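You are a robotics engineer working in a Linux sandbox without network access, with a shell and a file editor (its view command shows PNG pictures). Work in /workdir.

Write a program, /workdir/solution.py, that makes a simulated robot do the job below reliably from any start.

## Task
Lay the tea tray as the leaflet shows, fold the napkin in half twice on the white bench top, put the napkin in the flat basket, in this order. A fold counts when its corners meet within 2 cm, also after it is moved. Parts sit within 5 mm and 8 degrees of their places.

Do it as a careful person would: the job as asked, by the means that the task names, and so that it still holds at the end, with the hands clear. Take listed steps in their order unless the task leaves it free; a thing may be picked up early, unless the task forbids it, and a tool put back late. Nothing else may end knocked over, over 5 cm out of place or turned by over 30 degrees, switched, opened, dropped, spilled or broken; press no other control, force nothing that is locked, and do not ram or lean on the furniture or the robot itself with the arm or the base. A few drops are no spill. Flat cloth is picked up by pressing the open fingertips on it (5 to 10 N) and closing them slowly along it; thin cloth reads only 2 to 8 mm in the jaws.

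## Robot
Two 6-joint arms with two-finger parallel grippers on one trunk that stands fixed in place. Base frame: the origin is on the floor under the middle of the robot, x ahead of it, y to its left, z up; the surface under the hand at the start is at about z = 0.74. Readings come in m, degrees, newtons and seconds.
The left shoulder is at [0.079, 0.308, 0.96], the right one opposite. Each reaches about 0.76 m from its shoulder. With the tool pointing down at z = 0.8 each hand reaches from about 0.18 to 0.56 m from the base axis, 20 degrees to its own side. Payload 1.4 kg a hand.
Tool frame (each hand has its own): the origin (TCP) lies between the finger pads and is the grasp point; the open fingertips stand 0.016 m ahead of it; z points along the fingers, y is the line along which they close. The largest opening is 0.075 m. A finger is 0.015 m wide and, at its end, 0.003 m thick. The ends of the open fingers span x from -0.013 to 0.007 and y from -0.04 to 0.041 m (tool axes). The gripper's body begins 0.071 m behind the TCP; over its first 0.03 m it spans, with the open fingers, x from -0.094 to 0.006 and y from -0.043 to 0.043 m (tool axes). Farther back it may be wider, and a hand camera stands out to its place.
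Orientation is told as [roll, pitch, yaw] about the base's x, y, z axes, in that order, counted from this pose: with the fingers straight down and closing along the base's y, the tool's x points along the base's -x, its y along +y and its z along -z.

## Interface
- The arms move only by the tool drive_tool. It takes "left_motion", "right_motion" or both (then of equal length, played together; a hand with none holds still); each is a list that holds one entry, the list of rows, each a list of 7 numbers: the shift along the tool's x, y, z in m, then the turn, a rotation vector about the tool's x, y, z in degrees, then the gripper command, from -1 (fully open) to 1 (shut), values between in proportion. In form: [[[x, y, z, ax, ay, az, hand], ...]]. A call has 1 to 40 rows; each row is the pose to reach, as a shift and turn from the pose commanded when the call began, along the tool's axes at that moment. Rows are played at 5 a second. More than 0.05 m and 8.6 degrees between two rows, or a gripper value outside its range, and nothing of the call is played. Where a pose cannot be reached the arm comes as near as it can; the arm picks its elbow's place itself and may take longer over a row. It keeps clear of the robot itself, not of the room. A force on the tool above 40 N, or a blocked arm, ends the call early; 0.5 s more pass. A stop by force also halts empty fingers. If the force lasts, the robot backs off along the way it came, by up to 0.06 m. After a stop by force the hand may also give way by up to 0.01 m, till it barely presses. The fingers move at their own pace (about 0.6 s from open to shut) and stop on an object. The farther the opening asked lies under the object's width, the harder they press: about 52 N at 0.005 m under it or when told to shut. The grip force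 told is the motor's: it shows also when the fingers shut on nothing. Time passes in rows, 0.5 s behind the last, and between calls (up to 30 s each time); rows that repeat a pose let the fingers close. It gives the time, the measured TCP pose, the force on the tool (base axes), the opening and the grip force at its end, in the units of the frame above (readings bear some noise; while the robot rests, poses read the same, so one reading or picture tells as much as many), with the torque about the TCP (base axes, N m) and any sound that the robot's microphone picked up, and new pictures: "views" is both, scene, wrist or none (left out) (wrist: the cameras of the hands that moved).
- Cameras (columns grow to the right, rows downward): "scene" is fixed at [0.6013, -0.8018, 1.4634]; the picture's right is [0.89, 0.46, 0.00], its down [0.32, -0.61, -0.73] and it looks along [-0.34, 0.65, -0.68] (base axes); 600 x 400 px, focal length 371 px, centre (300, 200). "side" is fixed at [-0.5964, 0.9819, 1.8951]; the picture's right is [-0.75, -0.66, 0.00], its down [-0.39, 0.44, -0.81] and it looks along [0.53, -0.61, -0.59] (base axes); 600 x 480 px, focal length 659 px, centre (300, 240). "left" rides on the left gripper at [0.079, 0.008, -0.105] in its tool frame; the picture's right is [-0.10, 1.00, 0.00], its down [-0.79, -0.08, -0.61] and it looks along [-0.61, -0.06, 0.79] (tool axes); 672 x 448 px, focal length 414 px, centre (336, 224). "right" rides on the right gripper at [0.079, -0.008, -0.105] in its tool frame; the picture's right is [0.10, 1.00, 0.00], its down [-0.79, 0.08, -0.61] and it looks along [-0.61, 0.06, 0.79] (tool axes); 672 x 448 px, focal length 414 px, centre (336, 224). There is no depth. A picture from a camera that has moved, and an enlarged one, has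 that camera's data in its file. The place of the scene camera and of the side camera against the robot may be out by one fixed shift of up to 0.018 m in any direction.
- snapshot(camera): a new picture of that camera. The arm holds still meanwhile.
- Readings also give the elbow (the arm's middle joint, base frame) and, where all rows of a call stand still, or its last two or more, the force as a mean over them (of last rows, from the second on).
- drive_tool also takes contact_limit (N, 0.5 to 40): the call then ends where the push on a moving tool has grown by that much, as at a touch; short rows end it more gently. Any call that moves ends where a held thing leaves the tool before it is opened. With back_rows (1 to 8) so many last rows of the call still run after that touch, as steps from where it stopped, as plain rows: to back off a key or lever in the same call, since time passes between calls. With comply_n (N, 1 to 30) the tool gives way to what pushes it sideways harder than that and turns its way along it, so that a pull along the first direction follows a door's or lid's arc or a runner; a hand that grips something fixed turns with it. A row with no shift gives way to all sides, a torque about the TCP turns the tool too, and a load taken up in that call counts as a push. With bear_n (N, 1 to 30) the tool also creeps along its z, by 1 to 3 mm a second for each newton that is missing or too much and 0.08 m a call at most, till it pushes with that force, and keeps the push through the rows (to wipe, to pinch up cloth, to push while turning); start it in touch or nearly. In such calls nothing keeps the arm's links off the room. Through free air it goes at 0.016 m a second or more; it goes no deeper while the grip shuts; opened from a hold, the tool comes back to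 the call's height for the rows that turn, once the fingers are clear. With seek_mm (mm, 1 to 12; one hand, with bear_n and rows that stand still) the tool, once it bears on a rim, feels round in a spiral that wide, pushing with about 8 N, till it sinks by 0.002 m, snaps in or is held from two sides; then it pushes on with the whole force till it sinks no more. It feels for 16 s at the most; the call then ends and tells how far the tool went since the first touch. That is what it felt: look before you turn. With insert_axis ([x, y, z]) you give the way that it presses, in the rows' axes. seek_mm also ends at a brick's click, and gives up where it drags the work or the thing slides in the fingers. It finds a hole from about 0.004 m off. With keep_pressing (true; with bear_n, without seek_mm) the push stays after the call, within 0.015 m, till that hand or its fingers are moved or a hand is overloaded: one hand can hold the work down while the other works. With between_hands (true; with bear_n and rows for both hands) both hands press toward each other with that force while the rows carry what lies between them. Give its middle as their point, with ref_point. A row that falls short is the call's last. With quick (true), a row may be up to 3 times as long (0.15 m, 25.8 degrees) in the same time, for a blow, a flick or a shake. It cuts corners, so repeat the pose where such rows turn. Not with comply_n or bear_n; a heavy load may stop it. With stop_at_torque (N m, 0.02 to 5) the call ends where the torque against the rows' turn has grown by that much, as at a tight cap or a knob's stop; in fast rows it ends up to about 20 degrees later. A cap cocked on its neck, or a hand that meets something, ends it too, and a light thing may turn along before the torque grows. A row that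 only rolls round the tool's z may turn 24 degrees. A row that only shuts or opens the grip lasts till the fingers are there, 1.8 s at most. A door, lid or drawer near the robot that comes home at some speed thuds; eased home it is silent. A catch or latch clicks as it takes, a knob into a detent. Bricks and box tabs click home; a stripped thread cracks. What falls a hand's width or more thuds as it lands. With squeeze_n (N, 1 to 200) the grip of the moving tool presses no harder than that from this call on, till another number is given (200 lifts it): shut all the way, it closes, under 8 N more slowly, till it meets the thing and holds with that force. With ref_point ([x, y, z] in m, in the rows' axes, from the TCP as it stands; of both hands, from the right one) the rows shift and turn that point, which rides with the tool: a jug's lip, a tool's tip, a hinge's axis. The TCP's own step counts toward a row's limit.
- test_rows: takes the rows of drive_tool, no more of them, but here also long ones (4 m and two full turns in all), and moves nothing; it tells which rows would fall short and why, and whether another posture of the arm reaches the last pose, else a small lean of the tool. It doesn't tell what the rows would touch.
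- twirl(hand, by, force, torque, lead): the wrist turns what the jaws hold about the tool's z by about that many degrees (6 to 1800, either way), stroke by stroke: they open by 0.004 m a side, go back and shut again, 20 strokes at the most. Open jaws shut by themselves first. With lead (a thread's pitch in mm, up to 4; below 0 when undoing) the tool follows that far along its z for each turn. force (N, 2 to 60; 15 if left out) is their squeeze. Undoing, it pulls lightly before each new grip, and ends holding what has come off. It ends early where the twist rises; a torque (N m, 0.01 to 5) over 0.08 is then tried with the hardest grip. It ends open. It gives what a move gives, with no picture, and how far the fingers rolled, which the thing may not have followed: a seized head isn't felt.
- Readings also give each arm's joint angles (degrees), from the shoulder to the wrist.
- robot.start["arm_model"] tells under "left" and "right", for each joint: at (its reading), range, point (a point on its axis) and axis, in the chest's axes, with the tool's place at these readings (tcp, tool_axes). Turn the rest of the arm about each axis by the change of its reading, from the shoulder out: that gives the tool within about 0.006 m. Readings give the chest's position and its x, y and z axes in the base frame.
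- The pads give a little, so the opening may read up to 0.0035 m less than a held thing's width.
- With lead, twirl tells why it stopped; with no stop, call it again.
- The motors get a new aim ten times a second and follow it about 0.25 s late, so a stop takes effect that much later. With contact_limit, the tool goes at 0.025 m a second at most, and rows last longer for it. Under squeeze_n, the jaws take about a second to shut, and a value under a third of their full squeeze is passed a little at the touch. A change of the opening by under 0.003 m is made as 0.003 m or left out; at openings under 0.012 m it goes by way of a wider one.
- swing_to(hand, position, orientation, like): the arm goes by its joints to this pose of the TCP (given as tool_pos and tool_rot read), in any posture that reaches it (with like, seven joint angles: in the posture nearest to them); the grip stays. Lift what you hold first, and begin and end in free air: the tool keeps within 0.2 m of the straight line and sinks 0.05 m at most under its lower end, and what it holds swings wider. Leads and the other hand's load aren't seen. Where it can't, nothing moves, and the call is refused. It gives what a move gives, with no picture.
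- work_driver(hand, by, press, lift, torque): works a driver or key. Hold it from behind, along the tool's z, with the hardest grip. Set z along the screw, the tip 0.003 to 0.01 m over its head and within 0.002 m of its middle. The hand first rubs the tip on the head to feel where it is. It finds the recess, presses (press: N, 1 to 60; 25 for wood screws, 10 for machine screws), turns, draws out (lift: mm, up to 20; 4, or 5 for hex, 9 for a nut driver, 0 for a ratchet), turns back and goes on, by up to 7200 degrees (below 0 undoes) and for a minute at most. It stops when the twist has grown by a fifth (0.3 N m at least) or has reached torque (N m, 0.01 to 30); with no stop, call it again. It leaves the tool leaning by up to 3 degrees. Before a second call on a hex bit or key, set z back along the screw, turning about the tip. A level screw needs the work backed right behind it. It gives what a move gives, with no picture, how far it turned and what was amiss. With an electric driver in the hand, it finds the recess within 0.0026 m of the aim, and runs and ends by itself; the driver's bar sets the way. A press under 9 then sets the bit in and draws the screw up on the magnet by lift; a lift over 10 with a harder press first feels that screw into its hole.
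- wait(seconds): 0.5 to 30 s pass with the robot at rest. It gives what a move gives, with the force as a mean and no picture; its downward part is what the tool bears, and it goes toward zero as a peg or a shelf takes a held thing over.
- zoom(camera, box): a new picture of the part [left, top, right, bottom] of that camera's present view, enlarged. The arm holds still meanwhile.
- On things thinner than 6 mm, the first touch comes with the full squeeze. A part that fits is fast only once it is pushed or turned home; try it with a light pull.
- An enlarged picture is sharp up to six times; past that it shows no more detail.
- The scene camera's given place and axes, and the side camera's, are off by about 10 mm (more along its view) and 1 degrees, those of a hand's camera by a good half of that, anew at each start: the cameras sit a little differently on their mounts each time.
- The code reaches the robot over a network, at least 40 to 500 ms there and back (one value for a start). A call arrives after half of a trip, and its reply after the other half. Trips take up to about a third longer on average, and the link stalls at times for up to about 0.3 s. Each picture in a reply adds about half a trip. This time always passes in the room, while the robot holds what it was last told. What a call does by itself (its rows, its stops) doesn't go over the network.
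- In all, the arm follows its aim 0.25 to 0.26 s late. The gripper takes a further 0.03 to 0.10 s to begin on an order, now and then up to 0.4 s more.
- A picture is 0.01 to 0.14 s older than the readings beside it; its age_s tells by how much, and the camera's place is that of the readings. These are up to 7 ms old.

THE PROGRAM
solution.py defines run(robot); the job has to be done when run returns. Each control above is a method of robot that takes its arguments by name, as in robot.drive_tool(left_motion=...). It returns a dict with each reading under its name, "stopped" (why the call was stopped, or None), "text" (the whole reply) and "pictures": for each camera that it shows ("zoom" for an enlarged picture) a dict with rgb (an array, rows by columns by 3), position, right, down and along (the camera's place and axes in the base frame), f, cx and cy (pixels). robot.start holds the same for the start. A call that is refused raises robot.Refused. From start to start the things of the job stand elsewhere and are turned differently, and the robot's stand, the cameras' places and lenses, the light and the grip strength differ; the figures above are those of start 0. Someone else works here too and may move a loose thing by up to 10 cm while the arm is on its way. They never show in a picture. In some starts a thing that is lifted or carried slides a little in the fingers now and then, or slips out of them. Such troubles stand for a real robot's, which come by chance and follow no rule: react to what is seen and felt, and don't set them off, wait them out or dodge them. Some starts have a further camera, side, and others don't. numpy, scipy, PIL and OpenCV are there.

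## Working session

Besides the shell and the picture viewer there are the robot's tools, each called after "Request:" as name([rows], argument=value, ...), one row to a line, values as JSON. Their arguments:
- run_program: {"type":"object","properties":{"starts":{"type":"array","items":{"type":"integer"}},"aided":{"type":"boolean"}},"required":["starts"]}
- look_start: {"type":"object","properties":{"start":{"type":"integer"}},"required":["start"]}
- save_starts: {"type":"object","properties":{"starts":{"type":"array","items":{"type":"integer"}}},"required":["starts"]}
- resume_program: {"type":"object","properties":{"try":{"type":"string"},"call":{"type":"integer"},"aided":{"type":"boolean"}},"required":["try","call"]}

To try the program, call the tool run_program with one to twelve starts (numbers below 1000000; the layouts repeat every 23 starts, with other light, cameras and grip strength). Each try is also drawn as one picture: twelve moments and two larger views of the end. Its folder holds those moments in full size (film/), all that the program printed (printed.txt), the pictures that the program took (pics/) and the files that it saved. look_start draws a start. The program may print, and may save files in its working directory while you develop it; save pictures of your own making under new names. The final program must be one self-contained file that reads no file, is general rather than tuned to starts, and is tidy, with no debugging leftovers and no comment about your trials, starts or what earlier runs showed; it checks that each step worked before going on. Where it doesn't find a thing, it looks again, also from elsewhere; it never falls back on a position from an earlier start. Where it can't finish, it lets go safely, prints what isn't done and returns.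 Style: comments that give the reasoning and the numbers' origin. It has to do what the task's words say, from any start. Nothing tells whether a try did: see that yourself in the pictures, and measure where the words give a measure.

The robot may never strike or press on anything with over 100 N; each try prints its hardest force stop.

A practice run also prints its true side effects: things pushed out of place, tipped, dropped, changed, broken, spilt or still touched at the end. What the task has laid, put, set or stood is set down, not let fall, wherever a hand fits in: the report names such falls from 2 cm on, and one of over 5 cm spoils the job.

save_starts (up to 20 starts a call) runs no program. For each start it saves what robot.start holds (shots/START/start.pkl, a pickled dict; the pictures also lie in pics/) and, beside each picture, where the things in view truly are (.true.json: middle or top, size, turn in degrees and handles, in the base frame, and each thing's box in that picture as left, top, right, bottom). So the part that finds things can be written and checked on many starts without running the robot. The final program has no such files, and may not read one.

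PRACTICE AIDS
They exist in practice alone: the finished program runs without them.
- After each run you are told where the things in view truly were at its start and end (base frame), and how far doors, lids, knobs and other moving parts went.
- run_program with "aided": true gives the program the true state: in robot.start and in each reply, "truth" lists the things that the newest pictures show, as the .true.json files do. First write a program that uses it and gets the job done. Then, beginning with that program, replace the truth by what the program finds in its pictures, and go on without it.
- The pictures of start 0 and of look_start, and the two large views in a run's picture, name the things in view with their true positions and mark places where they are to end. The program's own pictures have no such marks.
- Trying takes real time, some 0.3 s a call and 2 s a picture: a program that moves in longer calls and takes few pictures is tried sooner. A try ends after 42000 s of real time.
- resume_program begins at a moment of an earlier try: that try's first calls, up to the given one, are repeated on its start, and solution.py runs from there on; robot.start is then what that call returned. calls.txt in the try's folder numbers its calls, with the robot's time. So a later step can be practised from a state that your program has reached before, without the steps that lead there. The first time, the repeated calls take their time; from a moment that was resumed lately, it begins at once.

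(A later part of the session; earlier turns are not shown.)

```bash
cd /workdir; cat src/50_room.py src/60_survey.py
```

```text
# ---------------------------------------------------------------- keeping clear

def finger_balls():
    """Balls (x, y, z, radius) that fill one finger, in the tool frame with y from its inner face."""
    balls = []
    for z in (0.014, 0.008, 0.001, -0.008, -0.019, -0.032, -0.047, -0.062):
        radius = np.interp(z, [-0.07, -0.051, -0.013, 0.016], [0.026, 0.021, 0.007, 0.003]) / 2
        far = np.interp(z, [-0.065, -0.033, 0.001, 0.016], [-0.09, -0.048, -0.018, -0.0054])
        count = int((0.006 - far) / max(2.5 * radius, 0.008)) + 1
        balls += [(x, radius, z, radius) for x in np.linspace(far + radius, 0.006 - radius, count)]
    return np.array(balls)


FINGER_BALLS = finger_balls()
OPEN_FINGERS = np.vstack([(FINGER_BALLS + [0, FULL_GAP / 2, 0, 0]) * [1, side, 1, 1] for side in (1, -1)])
# The gripper's body, the wrist behind it (0.044 off the TCP) and the camera's rod, with some room to spare.
HAND_BALLS = np.array([(x, y, -0.09, 0.022) for x in (-0.076, -0.044, -0.012) for y in (-0.028, 0, 0.028)]
                      + [(-0.044, 0, z, 0.04) for z in (-0.125, -0.16, -0.2)]
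                      + [(x, 0, -0.116, 0.012) for x in (0.005, 0.025, 0.045, 0.065)])
# The slab that carries the shoulders, as the robot's own reach test bounds it.
SLAB_FRONT, SLAB_TOP, SLAB_HALF = 0.15, 0.85, 0.52
# From the camera toward the middle of what the fingers leave free of its picture (tool axes).
SIGHT_LINE = np.array([-0.454, 0.0, 0.891])
RISES = (0, 0.008, 0.016, 0.028, 0.042, 0.06, 0.085, 0.12, 0.16)


def arm_balls(arm, q, gap):
    """Balls that fill the arm from its elbow on: (centres, radii), the fingers' first."""
    place, axes, joints = arm.true_chain(q)
    finger = FINGER_BALLS + [0, gap / 2, 0, 0]
    camera = np.r_[arm.mount - 0.009 * arm.mount_axes[:, 2], 0.017]
    hand = np.vstack([finger, finger * [1, -1, 1, 1], HAND_BALLS, camera])
    motor = joints[5] + 0.065 * unit(cross(cross(axes[:, 2], joints[4] - joints[5]), axes[:, 2])) + 0.03 * -axes[:, 2]
    links = np.vstack([motor, np.linspace(joints[3], joints[2], 6), np.linspace(joints[2], joints[1], 6)[1:4]])
    return np.vstack([place + hand[:, :3] @ axes.T, links]), np.r_[hand[:, 3], np.full(len(links), 0.045)]


def rim_points(landmark, half, top):
    """Points along the top of a landmark's rectangular rim."""
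    t = np.linspace(-1, 1, 60)
    square = np.vstack([np.c_[t, 0 * t + side][:, ::way] for side in (-1, 1) for way in (-1, 1)])
    return np.c_[landmark.place[:2] + square * half @ landmark.axes[:2, :2].T, np.full(len(square), top)]


class Room:
    """What is known to stand on the bench, and the ways round it."""

    def __init__(self, body):
        self.body, self.parts = body, []
        self.tray = self.basket = None
        self.leaflet = Leaflet([0.63, 0.0, BENCH], 0.0, 1.0)
        self.unknown = 0.08        # up to this height anything may stand, till the parts are found
        self.label_known = False   # whether the tin's turn has been read off an edge of its label
        self.cloth = None          # the napkin's outline as it was last seen
        self.napkin = None         # a frame in the middle of where the napkin should be now

    def others(self, part):
        return [other for other in self.parts if other is not part]

    def note_label(self, tin, view, others=()):
        self.label_known |= read_label(tin, view, others, guess=not self.label_known)

    def gauge(self, arm, near=(), alone=False, touching=False):
        """A function that tells the least distance of the arm (posture, opening) from everything.

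        The parts in `near` are being worked on and may come 8 mm closer. `alone` leaves the other arm out,
        and `touching` lets the fingers come down on the bench.
        """
        things = [part.at(part.kind.shape.skin) for part in self.parts if part not in near and part is not arm.load]
        things += [rim_points(thing, half, top) for thing, half, top
                   in ((self.tray, TRAY_HALF, TRAY_RIM), (self.basket, BASKET_HALF, BASKET_RIM)) if thing]
        trees = [(cKDTree(np.vstack(points)), allowance) for points, allowance
                 in ((things, 0.0), ([part.at(part.kind.shape.skin) for part in near], 0.008)) if points]
        other = self.body.other(arm)
        other_centres, other_radii = arm_balls(other, other.goal, other.jaws)
        fingers, ground = 2 * len(FINGER_BALLS), BENCH + self.unknown
        load = arm.load and arm.held[0] + arm.load.kind.shape.skin[::3] @ arm.held[1].T

        def clearance(q, gap):
            centres, radii = arm_balls(arm, q, gap)
            distances = [] if alone else [(cdist(centres, other_centres) - radii[:, None] - other_radii).min() - 0.01]
            centres, radii = centres[:-3], radii[:-3]
            distances.append((centres[fingers:, 2] - radii[fingers:]).min() - ground)
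            distances += [] if touching else [centres[:, 2].min() - ground + 0.012]
            if load is not None:
                place, axes = arm.pose(q)
                centres, radii = np.vstack([centres, place + load @ axes.T]), np.r_[radii, np.zeros(len(load))]
            for gaps in (from_trunk(centres), self.leaflet.distance(centres),
                         *(tree.query(centres, distance_upper_bound=0.1)[0] + more for tree, more in trees)):
                distances.append((gaps - radii).min())
            # The robot refuses to bring the camera or the open fingers near its trunk, and goes by its readings in that.
            place, axes = arm.chain(q)[:2]
            guarded = np.vstack([OPEN_FINGERS, np.r_[MOUNTS[arm.side][0], 0.006]])
            return min(*distances, (from_trunk(place + guarded[:, :3] @ axes.T) - guarded[:, 3]).min() - 0.02)
        return clearance

    def route(self, arm, goal, gap, near=()):
        """Postures from where the arm is to `goal` that keep clear, or None.

        A part may slip from the fingers, so it stays upright and as low as it can: each 25 mm
        above its lower end counts as much as going the way once more.
        """
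        clearance = self.gauge(arm, near)
        ends = [(arm.pose(q)[0], clearance(q, gap) - 0.002) for q in (arm.goal, goal)]

        def clear(q):
            # 15 mm all round, or what the two ends leave while the hand is near them.
            return q is not None and clearance(q, gap) > min(
                0.015, *(space + 0.1 * apart(arm.pose(q)[0], end) for end, space in ends))
        best, least = None, np.inf
        for bow in (0, 0.04, -0.04, 0.08, -0.08, 0.13, -0.13, 0.2, -0.2):
            stations = sweep(arm, arm.goal, goal, bow)
            places = np.array([place for place, _, _ in stations])
            steps = np.linalg.norm(np.gradient(places, axis=0), axis=1) + 1e-3
            rises, cost = [], steps.sum()
            for step, (place, axes, seed) in zip(steps, stations):
                if cost < least:
                    rises.append(next((rise for rise in RISES if clear(drawn_in(arm, place + rise * UP, axes, seed))), np.inf))
                    cost += step * rises[-1] / (0.025 if arm.load else 0.2)
            if cost < least:
                track = over_rises(arm, stations, rises, goal)
                if track and all(map(clear, track)):
                    best, least = track, cost
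        return best

    def follow(self, arm, track, step=0.04, gap=None, **options):
        """Move through postures in free air."""
        if not self.body.play({arm: paced(arm, track, step)}, None if gap is None else {arm: gap}, **options):
            self.body.renew_aim(arm)
            raise Trouble(f'the {arm.side} arm was stopped on its way')

    def go(self, arm, goal, gap=FULL_GAP, near=()):
        """Take the empty hand to a posture; False if there is no clear way."""
        track = self.route(arm, goal, max(gap, arm.jaws), near)
        if track:
            self.follow(arm, track, gap=gap)
        return bool(track)

    def park(self, arm):
        """Take the hand up and out to its own side."""
        goal = arm.solve(np.array([0.22, 0.55 * arm.sign, 1.02]), hand_axes(0.9 * arm.sign, 0.3))
        if abs(goal - arm.goal).max() > 0.2 and not self.go(arm, goal):
            raise Trouble(f'no way to take the {arm.side} arm aside')

    def peer(self, arm, spot, yaw, tilt, distance):
        """A picture of a spot, from as near to this direction (degrees) and distance as can be, or None."""
        clearance = self.gauge(arm)
        options = product((0, 15, -15, 35, -35), (0, 8, -8, 16, 26, 36), (1, 0.88, 1.12, 0.76, 1.3))
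        for swing, lean, share in sorted(options, key=lambda o: abs(o[0]) / 2 + abs(o[1]) + 60 * abs(o[2] - 1)):
            axes = hand_axes(rad(yaw + swing), rad(tilt + lean))
            goal = arm.solve(spot - axes @ (share * distance * SIGHT_LINE + arm.mount), axes)
            try:
                if goal is not None and goal[2] > EASY_ELBOW and clearance(goal, FULL_GAP) > 0.02 and self.go(arm, goal):
                    return self.body.look(arm)
            except Trouble:
                break
        return None


def from_trunk(points):
    """Distance of points from the slab and the two shoulder posts on it."""
    x, y, z = points.T
    beyond = np.maximum(np.c_[x - SLAB_FRONT, abs(y) - SLAB_HALF, z - SLAB_TOP], 0)
    return np.minimum(np.linalg.norm(beyond, axis=1), np.maximum(np.hypot(x - 0.06, abs(y) - 0.3) - 0.06, z - 1.02))


def drawn_in(arm, place, axes, seed):
    """The posture for a pose; where reach runs out, the hand draws back toward the shoulder. None if that fails."""
    there = arm.pose(seed)
    if np.allclose(there[0], place, atol=1e-4) and np.allclose(there[1], axes, atol=1e-3):
        return seed
    back = -flat(arm.bearing(place)[0])
    postures = (arm.solve(place + by * back, axes, seed) for by in (0, 0.008, 0.02, 0.04, 0.07, 0.11))
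    return next((q for q in postures if q is not None and q[2] > min(seed[2], EASY_ELBOW) - 0.03), None)


def lifted(arm, q, z):
    """Postures that raise the TCP to a height, as far as it will go."""
    (place, axes), track = arm.pose(q), [q]
    for height in np.linspace(place[2], z, int((z - place[2]) / 0.015) + 2)[1:] if z > place[2] + 0.002 else ():
        higher = drawn_in(arm, at_height(place, height), axes, track[-1])
        track += [] if higher is None else [higher]
    return track


def sweep(arm, start, end, bow):
    """Stations (place, axes, posture near it) on the joints' way, bowed aside in a half ellipse that deep."""
    p, far = arm.pose(start)[0], arm.pose(end)[0]
    aside = flat(heading(far - p) + np.pi / 2)
    count = int(max((np.linalg.norm(far - p) + 2 * abs(bow)) / 0.02, abs(end - start).max() / 0.12)) + 3
    stations = []
    for angle in np.linspace(0, np.pi, count):
        q = start + (end - start) * (angle / np.pi + (1 - np.cos(angle)) / 2) / 2
        place, axes = arm.pose(q)
        if arm.load:
            place, axes = at_height(place, min(p[2], far[2])), turn(cross(axes @ arm.held[1][:, 2], UP)) @ axes
        stations.append((place + bow * np.sin(angle) * aside, axes, q))
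    return stations


def over_rises(arm, stations, rises, goal):
    """A track, in steps of 0.06 rad at most, that passes each station and its neighbours that high up, or None."""
    index = np.arange(len(rises))
    heights = np.array([place[2] for place, _, _ in stations]) + rises
    heights[[0, -1]] = np.maximum(heights[[0, -1]], [arm.pose(q)[0][2] for q in (arm.goal, goal)])
    if arm.load or max(rises) > 0:
        heights = (heights - 0.025 * np.maximum(abs(index - index[:, None]) - 1, 0)).max(axis=1)
    corners = [drawn_in(arm, at_height(place, z), axes, seed) for (place, axes, seed), z in zip(stations, heights)]
    if any(q is None for q in corners):
        return None
    return filled(lifted(arm, arm.goal, heights[0]) + corners[1:-1] + lifted(arm, goal, heights[-1])[::-1], 0.06)


# ---------------------------------------------------------------- the survey

WORK_AREA = (0.19, -0.80), (0.86, 0.74)
# Looks over the left half of the bench, mirrored for the right: spot (x, y), yaw, tilt, distance.
# The first four cover it; the others see it from elsewhere.
OVERVIEW = [(0.32, 0.33, 0, 0, 0.38), (0.52, 0.50, 10, 12, 0.40), (0.54, 0.16, -10, 12, 0.40), (0.66, 0.34, 0, 22, 0.42),
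            (0.36, 0.14, -40, 5, 0.38), (0.36, 0.54, 40, 5, 0.38), (0.58, 0.26, -45, 18, 0.40),
            (0.58, 0.46, 45, 18, 0.40), (0.62, 0.02, -20, 25, 0.40), (0.66, 0.62, 25, 25, 0.42)]
# Looks at a landmark (yaw, tilt, distance) that turn the wrist's three joints enough to tell their errors apart.
ROUND_LOOKS = [(0, 0, 0.34), (70, 0, 0.33), (-70, 0, 0.33), (40, 12, 0.35), (-40, 12, 0.35), (100, 10, 0.33),
               (-100, 10, 0.33)]
SIDE_LOOKS = [(45, 15, 0.42), (80, 20, 0.45), (110, 20, 0.45)]


def overview(room, arm, looks):
    views = (room.peer(arm, np.array([x, arm.sign * y, BENCH]), arm.sign * yaw, tilt, distance)
             for x, y, yaw, tilt, distance in looks)
    return [view for view in views if view]


def looks_everywhere(room, looks):
    views = []
    for arm in room.body.arms:
        room.park(room.body.other(arm))
        views += overview(room, arm, looks)
    return views


def looks_at(room, spot, swings, tilt, distance, arm=None):
    """Pictures of a spot by this hand or the nearer one, from these directions off its straight way there, as asked for."""
    arm = arm or min(room.body.arms, key=lambda arm: arm.bearing(spot)[1])
    room.park(room.body.other(arm))
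    ahead = np.degrees(arm.bearing(spot)[0])
    yield from filter(None, (room.peer(arm, spot, ahead + swing, tilt, distance) for swing in swings))


def sightings_of(landmark, views, turned=15):
    """What these views tell of a landmark that is known only roughly, if they show enough of it."""
    found = []
    for view in views:
        score, seen = landmark.search(view, np.degrees(landmark.yaw) + np.arange(-turned, turned + 1, 5))
        try:
            if score > 0.45:
                found.append(seen.sight(view)._replace(landmark=landmark))
        except Trouble:
            pass
    return found


def note_move(room, landmark, place, yaw):
    """Note a new pose of the basket, or of the tray with what stands on it."""
    before, riders = copy(landmark), [part for part in room.parts if not off_tray(room, part.place)]
    landmark.__init__(*place[:2], yaw)
    for part in riders if landmark is room.tray else ():
        part.place = landmark.place + landmark.axes @ before.local(part.place)
        part.axes = landmark.axes @ before.axes.T @ part.axes


def was_moved(room, landmark):
    """Look whether someone has moved the tray or the basket; if so, note where it is now."""
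    for view in looks_at(room, landmark.place, (0, 45, -45, 90, -90), 0, 0.36):
        for sighting in sightings_of(landmark, [view.without(room.parts)], 40):
            axes = view.axes @ sighting.seen.axes.T
            place, yaw = view.place - axes @ sighting.seen.place, heading(axes[:, 0])
            trace('LANDMARK', type(landmark).__name__, ((place - landmark.place) * 1e3).round(1), round(np.degrees(wrapped(yaw - landmark.yaw)), 1))
            if apart(place, landmark.place) < 0.008 and abs(wrapped(yaw - landmark.yaw)) < rad(3):
                return False
            note_move(room, landmark, place, yaw)
            return True
    trace('LANDMARK unseen')
    return False


def calibrate(room, arm, kind, worst):
    """Find the landmark on an arm's side of the bench and calibrate the arm by it; gives it and the views taken.

    A sighting that misfits by over 3 times its expected error is left out; over `worst`, the landmark has moved.
    """
    room.park(room.body.other(arm))
    views = []
    for looks in (OVERVIEW[:4], OVERVIEW[4:]):
        views += overview(room, arm, looks)
        score, landmark = max((kind.search(view) for view in views), key=lambda match: match[0])
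        if score > 0.62:
            break
    if score < 0.5:
        raise Trouble(f'the {kind.__name__.lower()} is not to be seen')
    close = [view for view in (room.peer(arm, landmark.place, *look) for look in ROUND_LOOKS) if view]
    # The tray ties the second arm into the first one's frame.
    across_bench = [view for view in (room.peer(arm, room.tray.place, *look) for look in SIDE_LOOKS if room.tray) if view]
    views += close + across_bench
    find_mount(arm, views)
    for view in views:
        view.recalibrate()
    sightings = sightings_of(landmark, close) + sightings_of(room.tray, across_bench)
    while len(sightings) >= 3:
        # Across the bench the arm is stretched, and gives half as much again.
        misfits = fit_arm(arm, sightings, [landmark]) / [1 if one.landmark is landmark else 1.5 for one in sightings]
        trace('calibrate', arm.side, len(close), len(across_bench), misfits.round(1))
        if misfits.max() < 3:
            for view in views:
                view.recalibrate()
            return landmark, views
        if misfits.max() > worst:
            break
        del sightings[misfits.argmax()]
    raise Trouble(f'the {arm.side} arm could not be calibrated')


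def find_parts(room, views):
    """Find the seven parts, looking again from elsewhere if one is not seen twice over."""
    for looks in (OVERVIEW[4:], OVERVIEW[:4], ()):
        # The teapot comes first, as bits of it look like its lid.
        parts = []
        for kind, count in ((TEAPOT, 1), (TIN, 1), (CUP, 3), (LID, 1), (STRAINER, 1)):
            parts += agreed_parts(kind, views, *WORK_AREA, BENCH, parts)[:count]
        if len(parts) == 7 and min(part.score for part in parts) > 0.55:
            break
        views = views + looks_everywhere(room, looks)
    if len(parts) < 7:
        raise Trouble('not all parts of the tea set are to be seen')
    room.parts, room.unknown = parts, 0.0
    tin = parts[1]
    for view in views:
        seek_label(room, tin, view)


def seek_label(room, tin, view):
    """Unless the tin's turn is known, learn what this view tells of it."""
    if view and not room.label_known and view.inside(view.pixels(tin.middle)):
        seen = tin.fitted(view, standing(TIN), room.others(tin))
        if seen.score > 0.7:
            room.note_label(seen, view, room.others(tin))
            tin.axes = seen.axes


def calibrate_both(room):
    """Calibrate both arms in one frame; gives the views taken."""
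    for worst in (8, 8, np.inf):
        try:
            room.tray = room.basket = None
            room.tray, left_views = calibrate(room, room.body.left, Tray, worst)
            room.basket, right_views = calibrate(room, room.body.right, Basket, worst)
            if was_moved(room, room.tray):
                raise Trouble('the tray, which ties the arms together, was moved meanwhile')
            return left_views + right_views
        except Trouble as trouble:
            print(f'Trying again: {trouble}.')
    raise Trouble('the arms could not be calibrated')


def survey(room):
    """Calibrate the arms and find everything on the bench."""
    for arm in room.body.arms:
        room.body.renew_aim(arm)
    views = calibrate_both(room)
    room.leaflet = Leaflet.search(views)
    find_parts(room, views)
    with suppress(Trouble):
        room.napkin = Sheet(Cloth(room, views[:4] + [view for view in views if view.arm is room.body.right][:4], BENCH).middle, 0.0)
```

```bash
cd /workdir; for d in runs/044_start*; do echo "== $d"; grep -E "STOP|PRINT|=====" $d/trace.txt | cut -c1-230; done
```

```text
== runs/044_start230
0 ===== survey clock 0 real 0
57 ===== tray clock 136 real 362
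303 ===== fold clock 510 real 1444
383 ===== away clock 727 real 2531
406 PRINT All done. 
411 ===== end clock 772 real 2758
== runs/044_start232
0 ===== survey clock 0 real 0
57 ===== tray clock 136 real 528
435 ===== fold clock 675 real 2146
516 ===== away clock 878 real 3229
542 PRINT All done. 
547 ===== end clock 924 real 3452
== runs/044_start235
0 ===== survey clock 0 real 0
57 ===== tray clock 133 real 469
356 PRINT Trying again: the right arm does not reach that far. ['bring1876', 'put_down1726', 'glide1556']
404 PRINT Trying again: the right arm does not reach that far. ['bring1876', 'put_down1726', 'glide1556']
463 ===== fold clock 772 real 2278
543 ===== away clock 973 real 3294
557 PRINT Trying again: the right hand has not got hold of the napkin. ['work_napkin2682', 'stow2661', 'take_crease2321', 'check_cloth2231']
607 PRINT Trying again: the right hand has not got hold of the napkin. ['work_napkin2682', 'stow2661', 'take_crease2321', 'check_cloth2231']
631 PRINT Trying again: the right hand has not got hold of the napkin. ['work_napkin2682', 'stow2661', 'take_crease2321', 'check_cloth2231']
641 PRINT Giving up: four attempts did not do it. ['run2711', 'g2819', 'put_napkin_away2702', 'work_napkin2691']
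641 PRINT Not done: putting the napkin in the basket. 
646 ===== end clock 1116 real 3806
== runs/044_start236
0 ===== survey clock 0 real 0
57 ===== tray clock 141 real 509
69 STOP stopped in row 20 (left hand): the held thing left the tool; the commanded pose is now the measured one
70 PRINT Trying again: the left arm was stopped on its way. ['bring1876', 'put_down1720', 'follow1205']
242 PRINT Trying again: the tin is not where it was. ['bring1874', 'pick_up1628']
447 ===== fold clock 730 real 2196
530 ===== away clock 940 real 3288
545 PRINT Trying again: the right hand has not got hold of the napkin. ['work_napkin2682', 'stow2661', 'take_crease2321', 'check_cloth2231']
571 PRINT Trying again: the right hand has not got hold of the napkin. ['work_napkin2682', 'stow2661', 'take_crease2321', 'check_cloth2231']
597 PRINT Trying again: the right hand has not got hold of the napkin. ['work_napkin2682', 'stow2661', 'take_crease2321', 'check_cloth2231']
620 PRINT Trying again: the right hand has not got hold of the napkin. ['work_napkin2682', 'stow2661', 'take_crease2321', 'check_cloth2231']
630 PRINT Giving up: four attempts did not do it. ['run2711', 'g2819', 'put_napkin_away2702', 'work_napkin2691']
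630 PRINT Not done: putting the napkin in the basket. 
635 ===== end clock 1093 real 3878
== runs/044_start239
0 ===== survey clock 0 real 0
57 ===== tray clock 142 real 519
319 ===== fold clock 570 real 1777
398 ===== away clock 792 real 2874
417 PRINT All done. 
422 ===== end clock 834 real 3104
== runs/044_start242
0 ===== survey clock 0 real 0
57 ===== tray clock 154 real 522
353 STOP stopped in row 4 (left hand): the held thing left the tool; the commanded pose is now the measured one
354 PRINT Trying again: the left arm was stopped on its way. ['bring1874', 'pick_up1646', 'follow1205']
403 ===== fold clock 778 real 2322
441 PRINT Trying again: the hands do not reach the end of the strip. ['work_napkin2682', 'second_fold2580', 'take_end2524']
451 PRINT Trying again: the hands do not reach the end of the strip. ['work_napkin2682', 'second_fold2580', 'take_end2524']
461 PRINT Trying again: the hands do not reach the end of the strip. ['work_napkin2682', 'second_fold2580', 'take_end2524']
471 PRINT Trying again: the hands do not reach the end of the strip. ['work_napkin2682', 'second_fold2580', 'take_end2524']
479 PRINT Giving up: four attempts did not do it. ['run2711', 'g2819', 'fold_napkin2697', 'work_napkin2691']
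479 PRINT Not done: folding the napkin twice, putting the napkin in the basket. 
484 ===== end clock 1047 real 3234
== runs/044_start244
0 ===== survey clock 0 real 0
57 ===== tray clock 134 real 521
114 PRINT Trying again: the strainer is not where it was. ['bring1874', 'pick_up1628']
183 PRINT Trying again: the lid is not where it was. ['bring1874', 'pick_up1628']
210 PRINT Trying again: the lid is not in the fingers. ['bring1874', 'pick_up1645', 'check_grip1653']
228 PRINT Trying again: the lid is not where it was. ['bring1874', 'pick_up1628']
248 PRINT Trying again: the lid is not where it was. ['bring1874', 'pick_up1628']
264 PRINT Trying again: the lid is not where it was. ['bring1874', 'pick_up1628']
280 PRINT Trying again: the lid is not where it was. ['bring1874', 'pick_up1628']
280 PRINT Giving up: the lid could not be put in its place. ['run2711', 'g2819', 'lay_tray1893', 'bring1883']
280 PRINT Not done: laying the tea tray, folding the napkin twice, putting the napkin in the basket. 
285 ===== end clock 568 real 1601
== runs/044_start245
0 ===== survey clock 0 real 0
57 ===== tray clock 138 real 530
69 STOP stopped in row 11 (left hand): the held thing left the tool; the commanded pose is now the measured one
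70 PRINT Trying again: the left arm was stopped on its way. ['bring1876', 'put_down1720', 'follow1205']
127 PRINT Trying again: the teapot is not to be seen. ['bring1855', 'find_again1608']
183 PRINT Trying again: the teapot is not to be seen. ['bring1855', 'find_again1608']
239 PRINT Trying again: the teapot is not to be seen. ['bring1855', 'find_again1608']
295 PRINT Trying again: the teapot is not to be seen. ['bring1855', 'find_again1608']
351 PRINT Trying again: the teapot is not to be seen. ['bring1855', 'find_again1608']
351 PRINT Giving up: the teapot could not be put in its place. ['run2711', 'g2819', 'lay_tray1889', 'bring1883']
351 PRINT Not done: laying the tea tray, folding the napkin twice, putting the napkin in the basket. 
356 ===== end clock 707 real 1854
== runs/044_start247
0 ===== survey clock 0 real 0
57 ===== tray clock 131 real 504
91 PRINT Trying again: the strainer is not where it was. ['bring1874', 'pick_up1635']
322 PRINT Trying again: the place of the cup is not where it was. ['bring1876', 'put_down1729']
394 PRINT Trying again: the cup is not to be seen. ['bring1855', 'find_again1608']
460 PRINT Trying again: the cup is not to be seen. ['bring1855', 'find_again1608']
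526 PRINT Trying again: the cup is not to be seen. ['bring1855', 'find_again1608']
594 PRINT Trying again: the cup is not where it was. ['bring1874', 'pick_up1628']
660 PRINT Trying again: the cup is not to be seen. ['bring1855', 'find_again1608']
660 PRINT Giving up: the cup could not be put in its place. ['run2711', 'g2819', 'lay_tray1898', 'bring1883']
660 PRINT Not done: laying the tea tray, folding the napkin twice, putting the napkin in the basket. 
665 ===== end clock 1189 real 3257
== runs/044_start248
0 ===== survey clock 0 real 0
69 ===== tray clock 188 real 583
256 STOP stopped in row 1 (left hand): the force on the tool passed its limit at 40 N (the readings are from after the stop); the commanded pose is now the measured one
257 PRINT Trying again: the cup is not where it was. ['bring1874', 'pick_up1635']
267 PRINT Trying again: the cup is not where it was. ['bring1874', 'pick_up1628']
432 ===== fold clock 739 real 2182
519 PRINT Giving up: the napkin does not lie in the shape that this step needs. ['run2711', 'g2819', 'fold_napkin2697', 'work_napkin2680']
519 PRINT Not done: folding the napkin twice, putting the napkin in the basket. 
524 ===== end clock 970 real 3393
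== runs/044_start250
0 ===== survey clock 0 real 0
57 ===== tray clock 144 real 517
138 STOP None
139 PRINT Trying again: the right arm was stopped on its way. ['bring1876', 'put_down1736', 'release1745', 'glide1557', 'follow1205']
183 PRINT Trying again: the tin is not where it was. ['bring1874', 'pick_up1628']
301 ===== fold clock 549 real 1626
383 ===== away clock 766 real 2749
407 PRINT All done. 
412 ===== end clock 814 real 2963
== runs/044_start251
0 ===== survey clock 0 real 0
57 ===== tray clock 138 real 475
166 PRINT Trying again: the lid is not where it was. ['bring1874', 'pick_up1635']
408 ===== fold clock 657 real 1950
466 PRINT Trying again: the end of the strip has not come up. ['work_napkin2682', 'second_fold2580', 'take_end2532', 'take_corner2505']
503 PRINT Trying again: the raised corner of the napkin is not to be seen. ['work_napkin2682', 'second_fold2580', 'take_end2532', 'take_corner2502', 'raised_corner2063']
568 PRINT Giving up: the napkin does not lie in the shape that this step needs. ['run2711', 'g2819', 'fold_napkin2697', 'work_napkin2680']
568 PRINT Not done: folding the napkin twice, putting the napkin in the basket. 
573 ===== end clock 1034 real 3863
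```

```bash
cd /workdir; for s in 236 245; do echo "== $s"; sed -n '1,200p' runs/044_start$s/trace.txt | awk '$1>=57 && $1<=130' | cut -c1-200; cat runs/044_start$s/printed.txt | head -30; done; echo == 242;  awk '$1>=335 && $1<=403' runs/044_start242/trace.txt | cut -c1-200; ls runs/044_start245
```

```text
== 236
57 LANDMARK Tray [1.1,0.8,0.4] -0.1
57 leaflet 0.599967 [0.664,0.16,0.74]
57 ===== tray clock 141 real 509
57 HOP teapot left True 1.7 [0.286,0.428,0.748] [(-90, 0), (43, 0)]
59 look teapot 0.85 [-8.4,-4.6,-4.7]
62 look teapot 0.86 [0.9,-0.9,1.]
66 grip teapot 0.0583 [0.,-0.3,1.]
68 load 0.84 [-0.5,0.8,0.3] [-0.9,0.4,-0.1]
69 STOP stopped in row 20 (left hand): the held thing left the tool; the commanded pose is now the measured one
70 PRINT Trying again: the left arm was stopped on its way. ['bring1876', 'put_down1720', 'follow1205']
78 LANDMARK Tray [0.5,1.9,1.2] 0.1
80 look teapot 0.89 [10.4,-7.8,6.2]
80 HOP teapot left True 0.7 [0.286,0.428,0.748] [(10, 0), (43, 0)]
82 look teapot 0.9 [0.8,-0.7,-1.9]
84 look teapot 0.96 [-0.6,-0.2,0.6]
89 grip teapot 0.0583 [1.4,1.4,0.8]
91 load 0.96 [-0.7,0.8,-0.5] [0.9,1.,0.5]
93 load 0.96 [-0.1,-0.6,0.8] [-0.1,-0.1,-0.2]
93 ring [0.2,2.9,0.4] 
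96 load 0.95 [0.8,-0.3,-0.2] [0.3,-0.,-0.1]
96 ring [0.7,1.,0.1] 
97 before [0.3,-0.2,9.6]
101 down [3.,1.8,0.4] [0.3,0.7,-0.1]
104 ring [0.8,1.8,0.4] 
104 CHECK teapot 0.96 [3.5,0.6,1.1] 0.0 0.3
104 HOP teapot left True 0.7 [0.286,0.428,0.748] [(28, 0), (28, 0)]
106 look teapot 0.92 [1.1,0.1,-0.1]
109 look teapot 0.95 [0.1,1.2,-0.3]
114 grip teapot 0.058 [0.9,1.2,0.2]
116 load 0.98 [-0.9,0.2,0.1] [0.1,1.,0.3]
118 load 0.98 [0.7,-0.5,0.3] [0.1,-0.1,0.1]
118 ring [1.2,1.5,0.4] 
123 load 0.98 [0.5,-0.,-0.1] [0.1,0.1,0.]
123 ring [1.3,1.,-0.4] 
127 before [-0.5,0.1,9.7]
Trying again: the left arm was stopped on its way.
Trying again: the tin is not where it was.
Trying again: the right hand has not got hold of the napkin.
Trying again: the right hand has not got hold of the napkin.
Trying again: the right hand has not got hold of the napkin.
Trying again: the right hand has not got hold of the napkin.
Giving up: four attempts did not do it.
Not done: putting the napkin in the basket.
== 245
57 LANDMARK Tray [2.6,0.4,0.6] -0.1
57 leaflet 0.5859684 [0.676,0.123,0.74]
57 ===== tray clock 138 real 530
57 HOP teapot left True 2.0 [0.385,0.418,0.748] [(8, 8), (-78, 8)]
59 look teapot 0.89 [1.1,-4.2,-0.1]
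61 look teapot 0.87 [-0.8,-0.2,-0.1]
66 grip teapot 0.058 [-0.3,-0.5,1.6]
68 load 0.87 [-0.6,-0.4,0.7] [-0.2,0.3,-0.]
69 STOP stopped in row 11 (left hand): the held thing left the tool; the commanded pose is now the measured one
70 PRINT Trying again: the left arm was stopped on its way. ['bring1876', 'put_down1720', 'follow1205']
78 LANDMARK Tray [1.4,1.1,0.7] 0.2
80 look teapot 0.0 [4.7,5.4,-1.]
127 PRINT Trying again: the teapot is not to be seen. ['bring1855', 'find_again1608']
Trying again: the left arm was stopped on its way.
Trying again: the teapot is not to be seen.
Trying again: the teapot is not to be seen.
Trying again: the teapot is not to be seen.
Trying again: the teapot is not to be seen.
Trying again: the teapot is not to be seen.
Giving up: the teapot could not be put in its place.
Not done: laying the tea tray, folding the napkin twice, putting the napkin in the basket.
== 242
338 down [1.6,1.3,1.1] [-0.5,1.1,1.4]
340 HOP cup left True 0.6 [0.318,0.155,0.748] [(-45, 0), (-45, 0)]
343 look cup 0.72 [1.3,-8.3,3.5]
347 look cup 0.85 [-0.2,-0.2,0.6]
352 grip cup 0.0545 [-1.5,2.,0.2]
353 STOP stopped in row 4 (left hand): the held thing left the tool; the commanded pose is now the measured one
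354 PRINT Trying again: the left arm was stopped on its way. ['bring1874', 'pick_up1646', 'follow1205']
370 LANDMARK unseen
373 look cup 0.78 [0.3,13.8,2.6]
373 HOP cup left True 0.6 [0.318,0.155,0.748] [(-45, 0), (-45, 0)]
376 look cup 0.74 [-0.3,-12.1,3.3]
380 look cup 0.86 [0.6,0.6,0.1]
385 grip cup 0.0534 [0.2,-0.,-3.2]
387 load 0.88 [-0.9,0.,1.4] [-0.6,0.1,0.]
389 load 0.94 [-0.3,0.1,-0.7] [0.2,0.2,0.]
389 ring [1.9,-3.1,-1.4] 
394 load 0.96 [0.6,0.1,0.2] [-0.1,-0.1,-0.]
394 ring [1.2,-4.1,-1.4] 
398 before [-2.1,1.2,9.5]
400 down [-1.4,0.7,2.1] [0.1,0.7,2.5]
403 ring [0.7,-2.9,-12.1] bare
403 CHECK cup 0.67 [0.7,-2.1,5.3] 0.0 0.0
403 ===== fold clock 778 real 2322
calls.txt
film
film.png
log.pkl
pics
printed.txt
solution.py
trace.txt
```

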